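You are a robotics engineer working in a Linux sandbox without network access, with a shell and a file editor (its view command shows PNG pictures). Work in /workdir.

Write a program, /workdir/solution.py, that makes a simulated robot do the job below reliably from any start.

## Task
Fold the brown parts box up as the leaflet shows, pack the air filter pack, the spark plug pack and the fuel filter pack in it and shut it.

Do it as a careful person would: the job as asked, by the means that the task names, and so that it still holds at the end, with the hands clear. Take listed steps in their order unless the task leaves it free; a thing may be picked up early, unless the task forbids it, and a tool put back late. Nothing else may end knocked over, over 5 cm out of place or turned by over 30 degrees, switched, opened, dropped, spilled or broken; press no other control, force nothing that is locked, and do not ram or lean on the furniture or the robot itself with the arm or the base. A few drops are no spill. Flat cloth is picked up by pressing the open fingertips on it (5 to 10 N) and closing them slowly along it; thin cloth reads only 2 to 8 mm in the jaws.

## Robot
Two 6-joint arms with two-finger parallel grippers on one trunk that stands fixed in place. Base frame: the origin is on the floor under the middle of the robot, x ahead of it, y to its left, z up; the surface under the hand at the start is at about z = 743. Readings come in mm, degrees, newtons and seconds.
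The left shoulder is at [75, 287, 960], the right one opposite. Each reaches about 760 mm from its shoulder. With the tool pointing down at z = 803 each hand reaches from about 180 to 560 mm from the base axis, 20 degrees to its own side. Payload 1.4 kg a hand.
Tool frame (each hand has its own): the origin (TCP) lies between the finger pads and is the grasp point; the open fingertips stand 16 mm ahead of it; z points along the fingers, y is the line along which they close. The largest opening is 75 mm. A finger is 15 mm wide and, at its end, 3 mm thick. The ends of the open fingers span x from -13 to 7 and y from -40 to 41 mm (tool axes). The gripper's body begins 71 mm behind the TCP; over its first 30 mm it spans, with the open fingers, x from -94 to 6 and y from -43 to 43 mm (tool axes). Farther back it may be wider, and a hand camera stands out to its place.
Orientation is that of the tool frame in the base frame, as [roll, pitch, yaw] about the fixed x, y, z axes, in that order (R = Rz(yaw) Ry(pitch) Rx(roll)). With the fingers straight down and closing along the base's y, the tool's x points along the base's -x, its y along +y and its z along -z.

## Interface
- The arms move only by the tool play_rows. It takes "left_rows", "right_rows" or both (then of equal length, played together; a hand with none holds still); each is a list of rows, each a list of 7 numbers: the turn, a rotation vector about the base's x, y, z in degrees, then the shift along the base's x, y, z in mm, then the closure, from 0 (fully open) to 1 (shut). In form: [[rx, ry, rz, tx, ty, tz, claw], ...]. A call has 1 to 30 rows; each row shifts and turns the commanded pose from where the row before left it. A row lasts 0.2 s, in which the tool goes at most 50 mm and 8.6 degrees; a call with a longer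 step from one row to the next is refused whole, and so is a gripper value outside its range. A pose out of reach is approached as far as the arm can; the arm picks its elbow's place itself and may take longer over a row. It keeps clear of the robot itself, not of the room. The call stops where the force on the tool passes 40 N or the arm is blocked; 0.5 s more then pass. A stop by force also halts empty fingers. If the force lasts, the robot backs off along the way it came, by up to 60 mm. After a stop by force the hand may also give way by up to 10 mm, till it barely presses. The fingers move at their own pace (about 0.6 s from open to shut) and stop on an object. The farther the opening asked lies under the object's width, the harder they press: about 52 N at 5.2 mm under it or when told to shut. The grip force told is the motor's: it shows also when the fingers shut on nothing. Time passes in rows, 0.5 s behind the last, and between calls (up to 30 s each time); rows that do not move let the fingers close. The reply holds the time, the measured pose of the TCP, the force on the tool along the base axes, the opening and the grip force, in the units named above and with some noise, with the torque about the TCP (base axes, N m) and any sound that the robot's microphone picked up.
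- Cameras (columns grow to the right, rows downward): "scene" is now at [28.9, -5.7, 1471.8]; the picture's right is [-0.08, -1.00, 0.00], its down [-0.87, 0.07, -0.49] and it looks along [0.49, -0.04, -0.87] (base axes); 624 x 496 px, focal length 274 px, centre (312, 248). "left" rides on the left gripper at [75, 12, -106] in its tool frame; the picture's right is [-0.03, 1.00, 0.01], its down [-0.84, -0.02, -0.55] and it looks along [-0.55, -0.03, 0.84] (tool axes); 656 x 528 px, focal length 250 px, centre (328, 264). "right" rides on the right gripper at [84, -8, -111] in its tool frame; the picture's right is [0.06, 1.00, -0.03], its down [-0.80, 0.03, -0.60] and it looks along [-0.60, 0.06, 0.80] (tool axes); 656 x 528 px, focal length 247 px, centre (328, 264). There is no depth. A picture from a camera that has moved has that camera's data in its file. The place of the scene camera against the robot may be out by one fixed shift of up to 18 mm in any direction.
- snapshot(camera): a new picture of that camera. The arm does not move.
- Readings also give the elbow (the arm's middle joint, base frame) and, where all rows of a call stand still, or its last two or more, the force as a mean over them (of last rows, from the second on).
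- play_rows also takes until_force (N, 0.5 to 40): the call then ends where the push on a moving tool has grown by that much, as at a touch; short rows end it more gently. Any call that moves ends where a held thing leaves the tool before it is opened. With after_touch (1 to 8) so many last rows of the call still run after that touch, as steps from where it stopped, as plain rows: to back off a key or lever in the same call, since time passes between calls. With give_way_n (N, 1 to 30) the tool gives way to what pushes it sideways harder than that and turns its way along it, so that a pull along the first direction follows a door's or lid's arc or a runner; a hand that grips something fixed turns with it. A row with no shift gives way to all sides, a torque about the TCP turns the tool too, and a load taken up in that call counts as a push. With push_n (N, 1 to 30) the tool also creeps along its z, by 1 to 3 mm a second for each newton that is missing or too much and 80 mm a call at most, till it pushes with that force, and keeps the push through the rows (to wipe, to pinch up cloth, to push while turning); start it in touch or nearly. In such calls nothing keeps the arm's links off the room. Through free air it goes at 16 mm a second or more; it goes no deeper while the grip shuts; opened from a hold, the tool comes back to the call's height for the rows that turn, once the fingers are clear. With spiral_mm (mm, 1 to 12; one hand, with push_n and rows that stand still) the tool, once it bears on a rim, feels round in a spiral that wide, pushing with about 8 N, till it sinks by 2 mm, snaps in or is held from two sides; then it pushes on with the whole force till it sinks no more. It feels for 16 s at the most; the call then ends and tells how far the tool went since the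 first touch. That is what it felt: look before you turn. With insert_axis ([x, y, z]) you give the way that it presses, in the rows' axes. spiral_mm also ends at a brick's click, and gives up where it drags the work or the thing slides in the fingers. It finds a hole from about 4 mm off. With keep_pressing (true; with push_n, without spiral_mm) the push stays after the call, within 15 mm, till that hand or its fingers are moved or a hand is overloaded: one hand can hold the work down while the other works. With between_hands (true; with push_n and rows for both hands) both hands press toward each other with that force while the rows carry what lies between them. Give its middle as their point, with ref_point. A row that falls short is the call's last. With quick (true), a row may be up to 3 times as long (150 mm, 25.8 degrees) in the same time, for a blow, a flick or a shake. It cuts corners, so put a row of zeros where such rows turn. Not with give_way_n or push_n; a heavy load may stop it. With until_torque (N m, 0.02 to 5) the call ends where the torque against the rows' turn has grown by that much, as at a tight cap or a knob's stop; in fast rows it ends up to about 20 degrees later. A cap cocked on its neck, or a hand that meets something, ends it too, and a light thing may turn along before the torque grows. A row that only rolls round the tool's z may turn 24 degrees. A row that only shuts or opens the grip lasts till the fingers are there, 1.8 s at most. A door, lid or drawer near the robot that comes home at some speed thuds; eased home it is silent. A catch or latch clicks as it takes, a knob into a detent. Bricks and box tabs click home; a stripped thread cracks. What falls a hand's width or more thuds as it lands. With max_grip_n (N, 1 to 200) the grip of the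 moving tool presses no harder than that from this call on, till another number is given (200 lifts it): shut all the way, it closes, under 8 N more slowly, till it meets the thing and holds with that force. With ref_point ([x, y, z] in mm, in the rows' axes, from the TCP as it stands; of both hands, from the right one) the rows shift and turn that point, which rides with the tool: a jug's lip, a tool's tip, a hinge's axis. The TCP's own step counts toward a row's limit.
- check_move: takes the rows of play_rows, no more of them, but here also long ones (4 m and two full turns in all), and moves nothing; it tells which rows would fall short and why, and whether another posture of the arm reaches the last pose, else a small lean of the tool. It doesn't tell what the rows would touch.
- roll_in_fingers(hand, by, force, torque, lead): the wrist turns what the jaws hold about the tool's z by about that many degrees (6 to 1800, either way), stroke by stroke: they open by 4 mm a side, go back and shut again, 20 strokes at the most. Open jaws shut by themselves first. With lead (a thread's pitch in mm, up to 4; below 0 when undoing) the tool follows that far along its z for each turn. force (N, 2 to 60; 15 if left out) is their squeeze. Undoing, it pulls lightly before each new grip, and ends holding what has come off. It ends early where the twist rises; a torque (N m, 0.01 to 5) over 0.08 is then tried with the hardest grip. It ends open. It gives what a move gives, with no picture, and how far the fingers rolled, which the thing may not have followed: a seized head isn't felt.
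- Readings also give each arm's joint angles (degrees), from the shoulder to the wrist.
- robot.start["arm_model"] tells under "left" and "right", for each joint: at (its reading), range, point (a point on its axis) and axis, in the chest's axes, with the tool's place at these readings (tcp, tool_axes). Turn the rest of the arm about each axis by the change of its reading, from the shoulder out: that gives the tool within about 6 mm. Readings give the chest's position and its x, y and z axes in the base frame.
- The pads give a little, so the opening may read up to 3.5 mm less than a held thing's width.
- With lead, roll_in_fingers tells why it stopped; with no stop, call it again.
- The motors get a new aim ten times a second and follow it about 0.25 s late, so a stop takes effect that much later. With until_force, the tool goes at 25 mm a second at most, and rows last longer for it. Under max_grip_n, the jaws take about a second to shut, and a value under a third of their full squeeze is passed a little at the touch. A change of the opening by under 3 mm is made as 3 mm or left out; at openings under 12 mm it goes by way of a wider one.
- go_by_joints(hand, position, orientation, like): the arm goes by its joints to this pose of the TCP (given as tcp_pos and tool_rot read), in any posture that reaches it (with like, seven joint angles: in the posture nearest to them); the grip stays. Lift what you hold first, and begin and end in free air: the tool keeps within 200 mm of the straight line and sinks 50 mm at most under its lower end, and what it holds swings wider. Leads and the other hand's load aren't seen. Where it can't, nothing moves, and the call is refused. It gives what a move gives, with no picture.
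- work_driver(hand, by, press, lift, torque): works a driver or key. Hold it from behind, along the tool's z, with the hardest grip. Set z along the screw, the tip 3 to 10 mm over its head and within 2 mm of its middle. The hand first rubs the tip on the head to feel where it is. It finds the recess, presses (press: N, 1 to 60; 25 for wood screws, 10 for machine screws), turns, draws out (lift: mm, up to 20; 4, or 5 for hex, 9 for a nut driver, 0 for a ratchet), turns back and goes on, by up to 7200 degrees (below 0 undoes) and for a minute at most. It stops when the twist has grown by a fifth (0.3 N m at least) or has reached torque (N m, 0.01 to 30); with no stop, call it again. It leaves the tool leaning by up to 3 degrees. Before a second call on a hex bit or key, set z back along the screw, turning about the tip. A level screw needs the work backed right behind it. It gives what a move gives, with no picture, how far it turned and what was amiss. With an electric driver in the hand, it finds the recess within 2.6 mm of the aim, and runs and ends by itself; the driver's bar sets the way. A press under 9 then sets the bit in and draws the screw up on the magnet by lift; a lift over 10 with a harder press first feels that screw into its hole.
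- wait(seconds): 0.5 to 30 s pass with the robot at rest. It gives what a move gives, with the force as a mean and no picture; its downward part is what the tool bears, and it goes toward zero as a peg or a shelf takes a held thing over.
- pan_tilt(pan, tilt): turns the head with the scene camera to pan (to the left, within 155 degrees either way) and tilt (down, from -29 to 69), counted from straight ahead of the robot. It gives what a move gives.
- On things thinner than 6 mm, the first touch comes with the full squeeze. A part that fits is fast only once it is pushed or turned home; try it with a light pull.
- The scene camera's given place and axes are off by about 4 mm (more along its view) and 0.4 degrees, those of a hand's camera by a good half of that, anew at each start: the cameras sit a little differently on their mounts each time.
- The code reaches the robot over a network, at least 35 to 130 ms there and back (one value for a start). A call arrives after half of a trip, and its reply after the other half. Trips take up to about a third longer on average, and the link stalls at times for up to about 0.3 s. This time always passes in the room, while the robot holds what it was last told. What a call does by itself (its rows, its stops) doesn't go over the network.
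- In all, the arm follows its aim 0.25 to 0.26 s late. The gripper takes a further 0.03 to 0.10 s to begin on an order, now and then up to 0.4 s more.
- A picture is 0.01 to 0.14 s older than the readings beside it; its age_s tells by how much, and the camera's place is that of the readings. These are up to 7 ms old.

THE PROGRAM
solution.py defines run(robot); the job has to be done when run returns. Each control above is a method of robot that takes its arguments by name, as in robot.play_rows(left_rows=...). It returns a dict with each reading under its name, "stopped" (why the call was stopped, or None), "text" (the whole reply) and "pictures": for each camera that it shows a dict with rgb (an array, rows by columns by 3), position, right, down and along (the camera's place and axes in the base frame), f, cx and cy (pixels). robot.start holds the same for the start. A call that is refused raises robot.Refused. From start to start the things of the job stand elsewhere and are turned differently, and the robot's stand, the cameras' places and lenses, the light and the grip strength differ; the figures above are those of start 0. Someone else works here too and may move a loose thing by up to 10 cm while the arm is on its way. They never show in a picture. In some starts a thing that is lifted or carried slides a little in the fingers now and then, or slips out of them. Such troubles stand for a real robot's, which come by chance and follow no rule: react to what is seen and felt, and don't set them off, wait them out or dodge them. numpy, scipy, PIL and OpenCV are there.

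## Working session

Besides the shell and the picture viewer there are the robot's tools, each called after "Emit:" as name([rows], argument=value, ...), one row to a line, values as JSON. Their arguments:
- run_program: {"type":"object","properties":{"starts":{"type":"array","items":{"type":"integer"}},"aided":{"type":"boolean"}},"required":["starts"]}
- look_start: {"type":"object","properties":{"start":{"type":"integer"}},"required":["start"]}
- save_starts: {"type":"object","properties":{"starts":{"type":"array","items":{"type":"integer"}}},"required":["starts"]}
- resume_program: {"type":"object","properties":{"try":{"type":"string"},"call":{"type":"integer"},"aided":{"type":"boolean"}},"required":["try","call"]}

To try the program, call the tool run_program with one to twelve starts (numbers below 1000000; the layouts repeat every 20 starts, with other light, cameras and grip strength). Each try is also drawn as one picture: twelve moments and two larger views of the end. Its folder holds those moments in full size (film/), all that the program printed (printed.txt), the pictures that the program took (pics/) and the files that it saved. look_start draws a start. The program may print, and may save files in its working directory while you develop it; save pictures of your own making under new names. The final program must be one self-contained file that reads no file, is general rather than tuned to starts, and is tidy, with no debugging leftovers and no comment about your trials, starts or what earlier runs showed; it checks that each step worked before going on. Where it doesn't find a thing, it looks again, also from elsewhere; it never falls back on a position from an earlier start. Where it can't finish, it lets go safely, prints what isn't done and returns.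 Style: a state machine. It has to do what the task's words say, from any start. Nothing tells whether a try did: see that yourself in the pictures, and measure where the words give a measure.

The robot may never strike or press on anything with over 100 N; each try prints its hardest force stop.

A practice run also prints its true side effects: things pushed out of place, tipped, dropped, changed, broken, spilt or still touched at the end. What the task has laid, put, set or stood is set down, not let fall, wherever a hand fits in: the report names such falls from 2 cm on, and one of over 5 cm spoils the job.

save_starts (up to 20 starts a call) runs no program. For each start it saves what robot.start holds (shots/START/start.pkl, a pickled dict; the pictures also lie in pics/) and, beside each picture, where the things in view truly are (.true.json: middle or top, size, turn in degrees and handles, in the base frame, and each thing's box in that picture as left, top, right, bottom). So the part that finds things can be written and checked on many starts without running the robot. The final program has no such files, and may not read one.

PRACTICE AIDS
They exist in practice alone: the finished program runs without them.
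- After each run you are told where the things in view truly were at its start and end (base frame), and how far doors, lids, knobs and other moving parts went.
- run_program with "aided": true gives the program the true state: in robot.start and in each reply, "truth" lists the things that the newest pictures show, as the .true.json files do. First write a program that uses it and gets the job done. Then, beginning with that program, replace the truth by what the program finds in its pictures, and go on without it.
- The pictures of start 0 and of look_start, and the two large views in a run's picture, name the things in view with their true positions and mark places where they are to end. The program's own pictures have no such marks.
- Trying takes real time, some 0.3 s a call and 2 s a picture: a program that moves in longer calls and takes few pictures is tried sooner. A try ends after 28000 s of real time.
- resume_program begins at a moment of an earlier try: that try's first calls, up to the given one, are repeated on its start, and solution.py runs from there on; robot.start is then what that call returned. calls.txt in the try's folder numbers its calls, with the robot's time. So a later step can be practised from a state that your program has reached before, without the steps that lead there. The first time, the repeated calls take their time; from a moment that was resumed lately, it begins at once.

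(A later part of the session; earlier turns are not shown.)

```bash
cd /workdir && cat > tmp/mont110.py <<'E'
import glob,os
from PIL import Image, ImageDraw
ds=sorted(glob.glob('runs/110_*'))
for d in ds:
    print(d,[os.path.basename(p) for p in sorted(glob.glob(d+'/pics/*_scene.png'))[-5:]], Image.open(sorted(glob.glob(d+'/film/*.png'))[-1]).size)
W,H=380,250
im=Image.new('RGB',(W*4,H*5))
for i,d in enumerate(ds):
    ps=sorted(glob.glob(d+'/pics/*_scene.png'))
    nums=[int(os.path.basename(p).split('_')[0]) for p in ps]
    k=max(j for j in range(len(ps)-1) if nums[j+1]-nums[j]>45)
    a=Image.open(ps[k]).convert('RGB').crop((150,120,480,337)).resize((W,H),Image.LANCZOS)
    ImageDraw.Draw(a).text((4,4),d[-3:]+' '+os.path.basename(ps[k]),fill=(255,255,0))
    im.paste(a,((i%2)*2*W,(i//2)*H))
    p=sorted(glob.glob(d+'/film/*.png'))[-1]
    a=Image.open(p).convert('RGB').resize((624,496)).crop((150,120,480,337)).resize((W,H),Image.LANCZOS)
    ImageDraw.Draw(a).text((4,4),d[-3:]+' end',fill=(255,255,0))
    im.paste(a,(((i%2)*2+1)*W,(i//2)*H))
im.save('tmp/mont110.png')
E
python3 tmp/mont110.py; cmp solution.py solution_final109.py && echo same; sed -n '2170,2284p' solution.py
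```

```text
runs/110_start142 ['738_scene.png', '759_scene.png', '761_scene.png', '784_scene.png', '845_scene.png'] (640, 400)
runs/110_start144 ['645_scene.png', '666_scene.png', '668_scene.png', '691_scene.png', '751_scene.png'] (640, 400)
runs/110_start145 ['679_scene.png', '700_scene.png', '702_scene.png', '725_scene.png', '784_scene.png'] (640, 400)
runs/110_start146 ['807_scene.png', '809_scene.png', '840_scene.png', '863_scene.png', '921_scene.png'] (640, 400)
runs/110_start147 ['814_scene.png', '835_scene.png', '837_scene.png', '860_scene.png', '920_scene.png'] (640, 400)
runs/110_start151 ['725_scene.png', '748_scene.png', '809_scene.png', '828_scene.png', '847_scene.png'] (640, 400)
runs/110_start152 ['652_scene.png', '673_scene.png', '675_scene.png', '700_scene.png', '759_scene.png'] (640, 400)
runs/110_start155 ['697_scene.png', '720_scene.png', '722_scene.png', '745_scene.png', '803_scene.png'] (640, 400)
runs/110_start158 ['712_scene.png', '735_scene.png', '737_scene.png', '760_scene.png', '820_scene.png'] (640, 400)
runs/110_start159 ['721_scene.png', '742_scene.png', '744_scene.png', '767_scene.png', '831_scene.png'] (640, 400)
same

    def lid(self):
        self.raise_back()
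        self.leave_lid()
        self.check_back()
        self.share_tray()
        return "pack"

    def loose_packs(self):
        return [name for name in self.slots or PACKS if name not in self.packed]

    def pack(self):
        name = self.loose_packs()[0]
        self.seek([name])
        if not self.is_boxed(name, self.packs[name]):
            self.box_pack(name)
        self.packed.append(name)
        self.judge_lid()
        return "pack" if self.loose_packs() else "shut"

    def shut(self):
        self.raise_back()
        self.bend_lid()
        self.confirm(self.fore, "back")
        self.swing_lid()
        self.judge_lid()
        return "press" if self.lid_turn() > 155 else "shut"

    def press(self):
        top = np.array([0, -58.0, 54.0])
        if self.inspect() < 162:
            raise Trouble("the flap is not tucked in")
        self.hover(self.fore, top, hand_frame(), claw=1.0, height=60)
        self.sight_box(self.fore)
        self.press_down(self.fore, top, hand_frame(), 3.0 + 2 * self.visits["press"])
        if self.inspect() < 175:
            raise Trouble("the lid does not stay down")
        return "done"

    def judge_lid(self):
        """Reads from the head camera how the back wall and the lid stand."""
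        self.park(*HANDS, safe=230)
        view = next(self.look_around())
        edges = {name: [self.angles[name]] for name in LID_EDGES}
        self.angles.update(self.judge(view, {"back": (*range(0, 80, 8), 88), "lid": range(0, 91, 10), **edges}))
        if self.locate(view, 10.0) < 0.35:
            raise Trouble("the box is not where it was")

    def check_back(self):
        self.judge_lid()
        if self.lid_turn() < 23 or self.angles["back"] < 10:
            raise Trouble("the back wall has not stayed up")

    def inspect(self):
        """Measures from behind the box how far round the nearly shut lid has come; level is 180 degrees."""
        self.park(self.fore)
        self.hover(self.aft, np.array([0, 70, 165.0]), self.across(self.aft, 0, 30), claw=0.0, height=0)
        self.rig.rest()
        self.sight_box(self.aft, 10.0, ["lid"], [{"back": 87.0, "lid": lid} for lid in (68.0, 80.0, 91.0)])
        self.park(self.aft)
        return self.lid_turn()

    # Trouble

    def stand_clear(self):
        """Sets down what is carried, lets go and takes both hands clear, as far as that goes."""
        holder_last = sorted(HANDS, key=lambda hand: -self.arm[hand].push[2])
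        for step in ([self.put_back] if self.load else []) + [partial(self.withdraw, hand) for hand in holder_last]:
            try:
                step()
            except (Trouble, self.rig.robot.Refused) as trouble:
                print(f"While letting go: {trouble}")
        self.rig.carrying = False

    def take_stock(self, state):
        """Looks at how things stand after a failure; gives the state from which to go on."""
        if state == "survey":
            return state
        if self.slots or self.lid_turn() > LIFTED:
            self.judge_lid()
            return state if self.loose_packs() else "press" if self.lid_turn() > 155 else "shut"
        if state in ("front", "lock"):
            self.angles["front"] = 45.0
        if state in ("wings", "lid"):
            self.angles["back"] = LAID
        view = self.find_box()
        if state in ("front", "lock"):
            self.angles.update(self.judge(view, {"front": range(0, 91, 15), "rim": (0, 50, 90)[self.angles["rim"] > 25:], "inner": (10, 50, 90)}))
            state = "front" if self.unfolded("front") else "lock"
        shift, turn = self.astray()
        if state in ("clear", "place") or shift > 35 or turn > 7 or abs(self.box[0, 3] - 394) > 18:
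            self.seek(PACKS)
            self.visits["place"] = 0
            return "clear"
        return state


def run(robot):
    job, state, failures, failed = Job(robot), "survey", Counter(), False
    while state != "done":
        if failures[state] >= MOST_FAILURES or job.visits[state] >= MOST_VISITS:
            job.stand_clear()
            print("Not done:", ", ".join(list(STATES.values())[list(STATES).index(state):]) + ".")
            return
        try:
            if failed:
                state, failed = job.take_stock(state), False
            job.visits[state] += 1
            state = getattr(job, state)()
        except (Trouble, robot.Refused) as trouble:
            print(f"Trouble in {STATES[state]}: {trouble}")
            failures[state] += 1
            failed = True
            job.stand_clear()
    print("The box is folded, packed and shut.")
```

View /workdir/tmp/mont110.png

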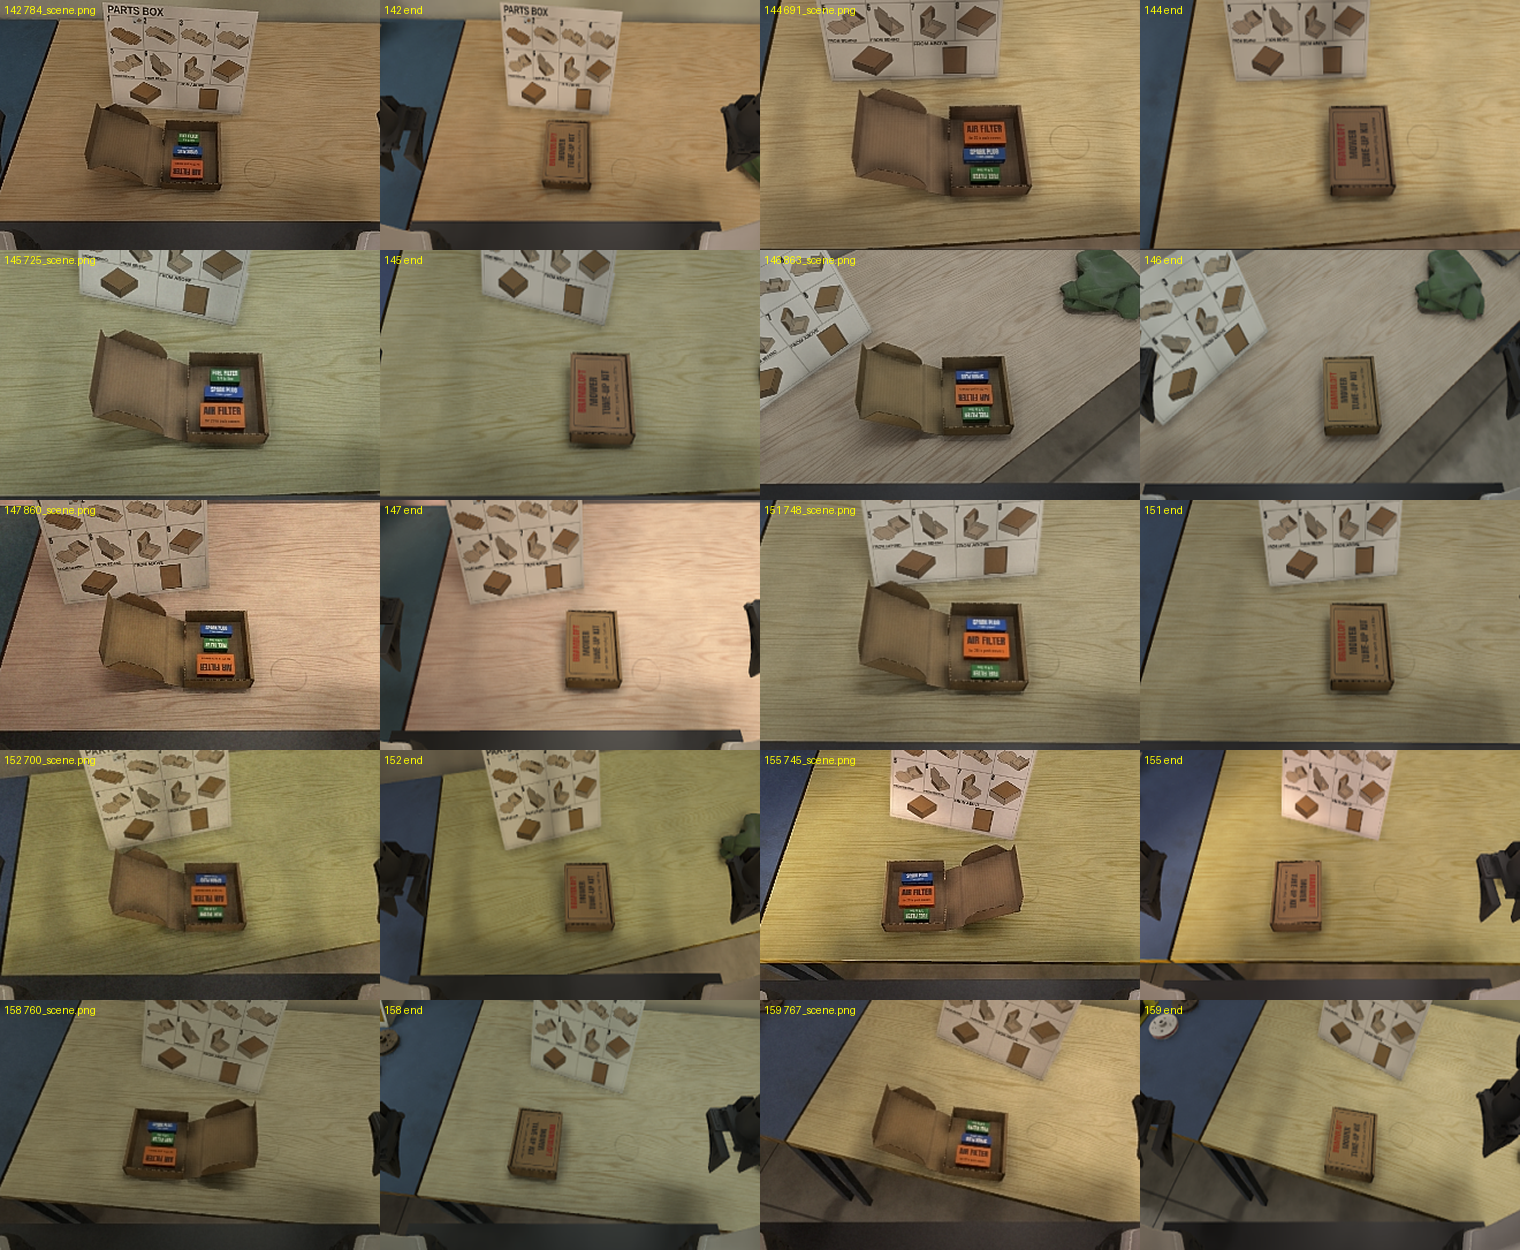

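```bash
cd /workdir && ls runs/110_start151/pics | grep png | tail -13 | tr '\n' ' '; echo; head -3 runs/110_start158/calls.txt | cut -c1-200; grep -n -i -B2 -A2 'stop\|force' runs/110_start158/calls.txt | cut -c1-200 | head -30; cat > tmp/m151.py <<'E'
import glob,os
from PIL import Image, ImageDraw
ps=sorted(glob.glob('runs/110_start151/pics/*.png'))[-12:]
W,H=400,322
im=Image.new('RGB',(W*4,H*3))
for i,p in enumerate(ps):
    a=Image.open(p).convert('RGB')
    if 'scene' in p: a=a.crop((260,180,420,309))
    a=a.resize((W,H),Image.LANCZOS)
    ImageDraw.Draw(a).text((4,4),os.path.basename(p),fill=(255,255,0))
    im.paste(a,((i%4)*W,(i//4)*H))
im.save('tmp/m151.png')
E
python3 tmp/m151.py; grep -n 'MOST_FAILURES =\|MOST_VISITS =' solution.py; grep -n -A22 'def press_down' solution.py
```

```text
781_right.png 809_scene.png 813_left.png 817_right.png 825_left.png 828_scene.png 832_left.png 836_right.png 844_left.png 847_scene.png 851_left.png 855_right.png 863_left.png 
1 2.2 s play_rows
2 3.3 s pan_tilt
3 3.3 s snapshot
2042:MOST_FAILURES = 9
2043:MOST_VISITS = 16
1604:    def press_down(self, hand, p, R, force):
1605-        """Presses the shut fingers on a point; gives the height at which they come to rest."""
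1606-        self.rig.move(hand, [self.way(p + UP * 25, R), self.way(p, R, step=6), self.way(p, R, push=-UP * force, rows=3), self.way(p, R, push=-UP * force, rows=2)])
1607-        height = self.tip(hand)[2]
1608-        self.let_go(hand)
1609-        return height
1610-
1611-    def clamp(self):
1612-        """Holds the tray by its front wall."""
1613-        hand = self.fore
1614-        self.hover(hand, FRONT_WALL, hand_frame(), claw=0.55, height=55)
1615-        self.sight_box(hand)
1616-        self.rig.move(hand, [self.way(FRONT_WALL, hand_frame(), step=15), Way(claw=1.0, rows=4), Way(rows=3),
1617-                             self.way(FRONT_WALL, hand_frame(0, (0, -3)), push=-UP * 15)], max_grip_n=200)
1618-        if not 4 < self.arm[hand].width < 14:
1619-            raise Trouble("the front wall is not between the fingers")
1620-
1621-    def unclamp(self):
1622-        self.rig.move(self.fore, [self.way(FRONT_WALL, hand_frame()), Way(claw=0.55, rows=3), self.way(FRONT_WALL + UP * 55, hand_frame())])
1623-
1624-    def fold_back(self):
1625-        """Scoops the flap into the jaws and swings the lid by it, till the back wall stands against the ears."""
1626-        hand, back, flap = self.aft, Crease("back", {}), Crease("flap", {})
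```

View /workdir/tmp/m151.png

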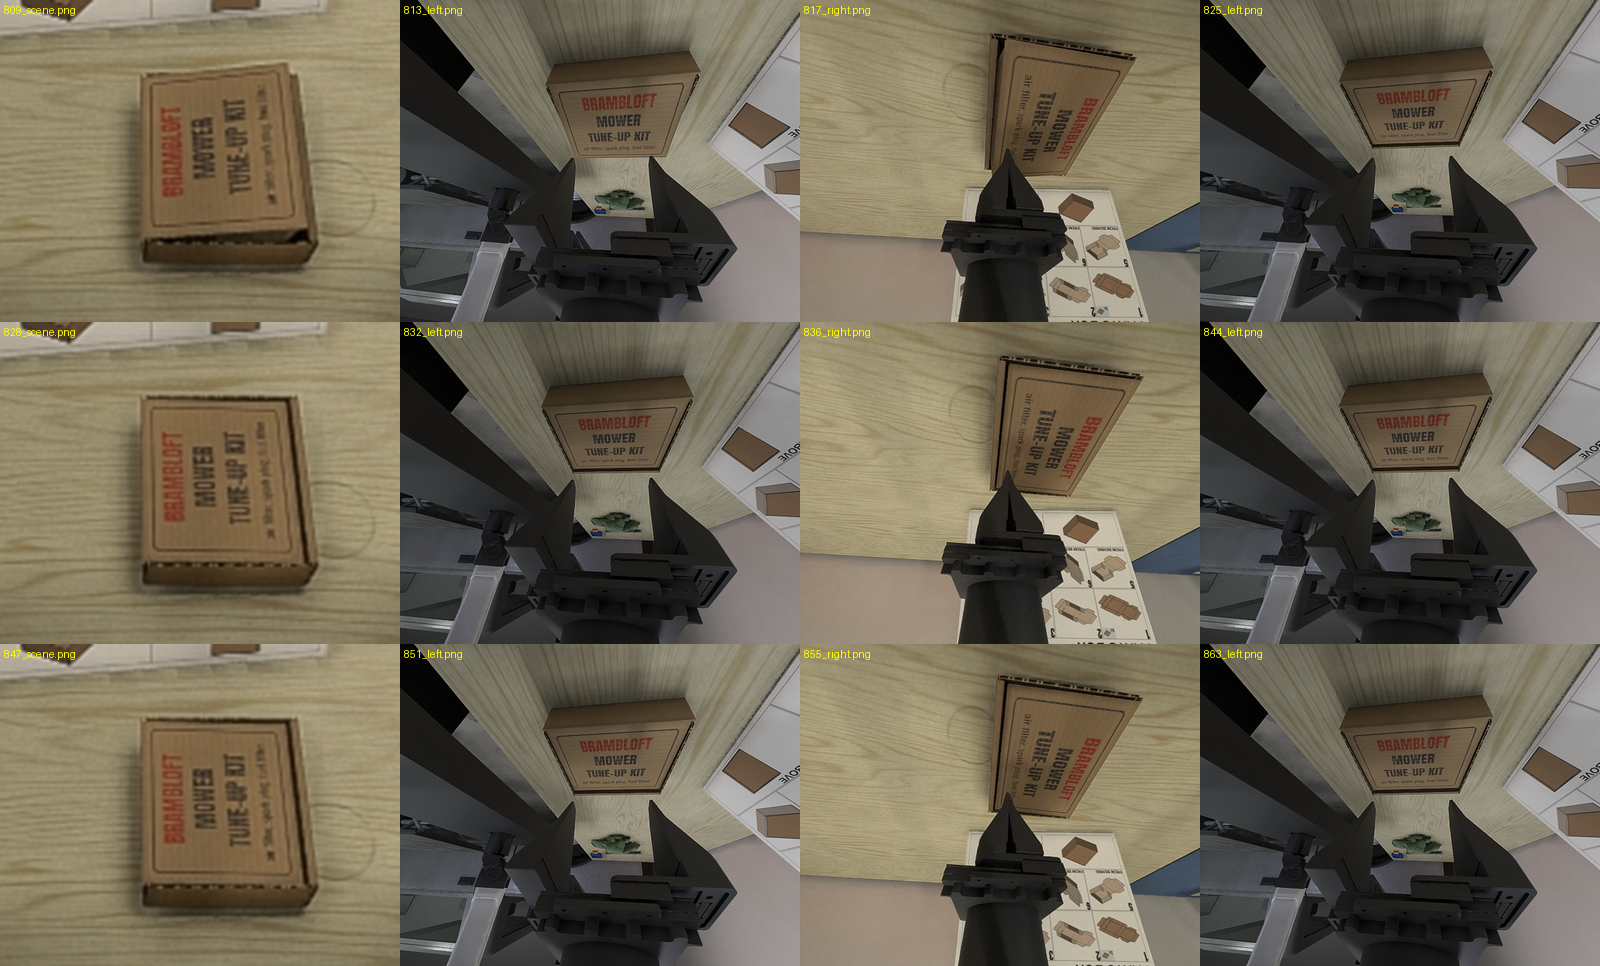

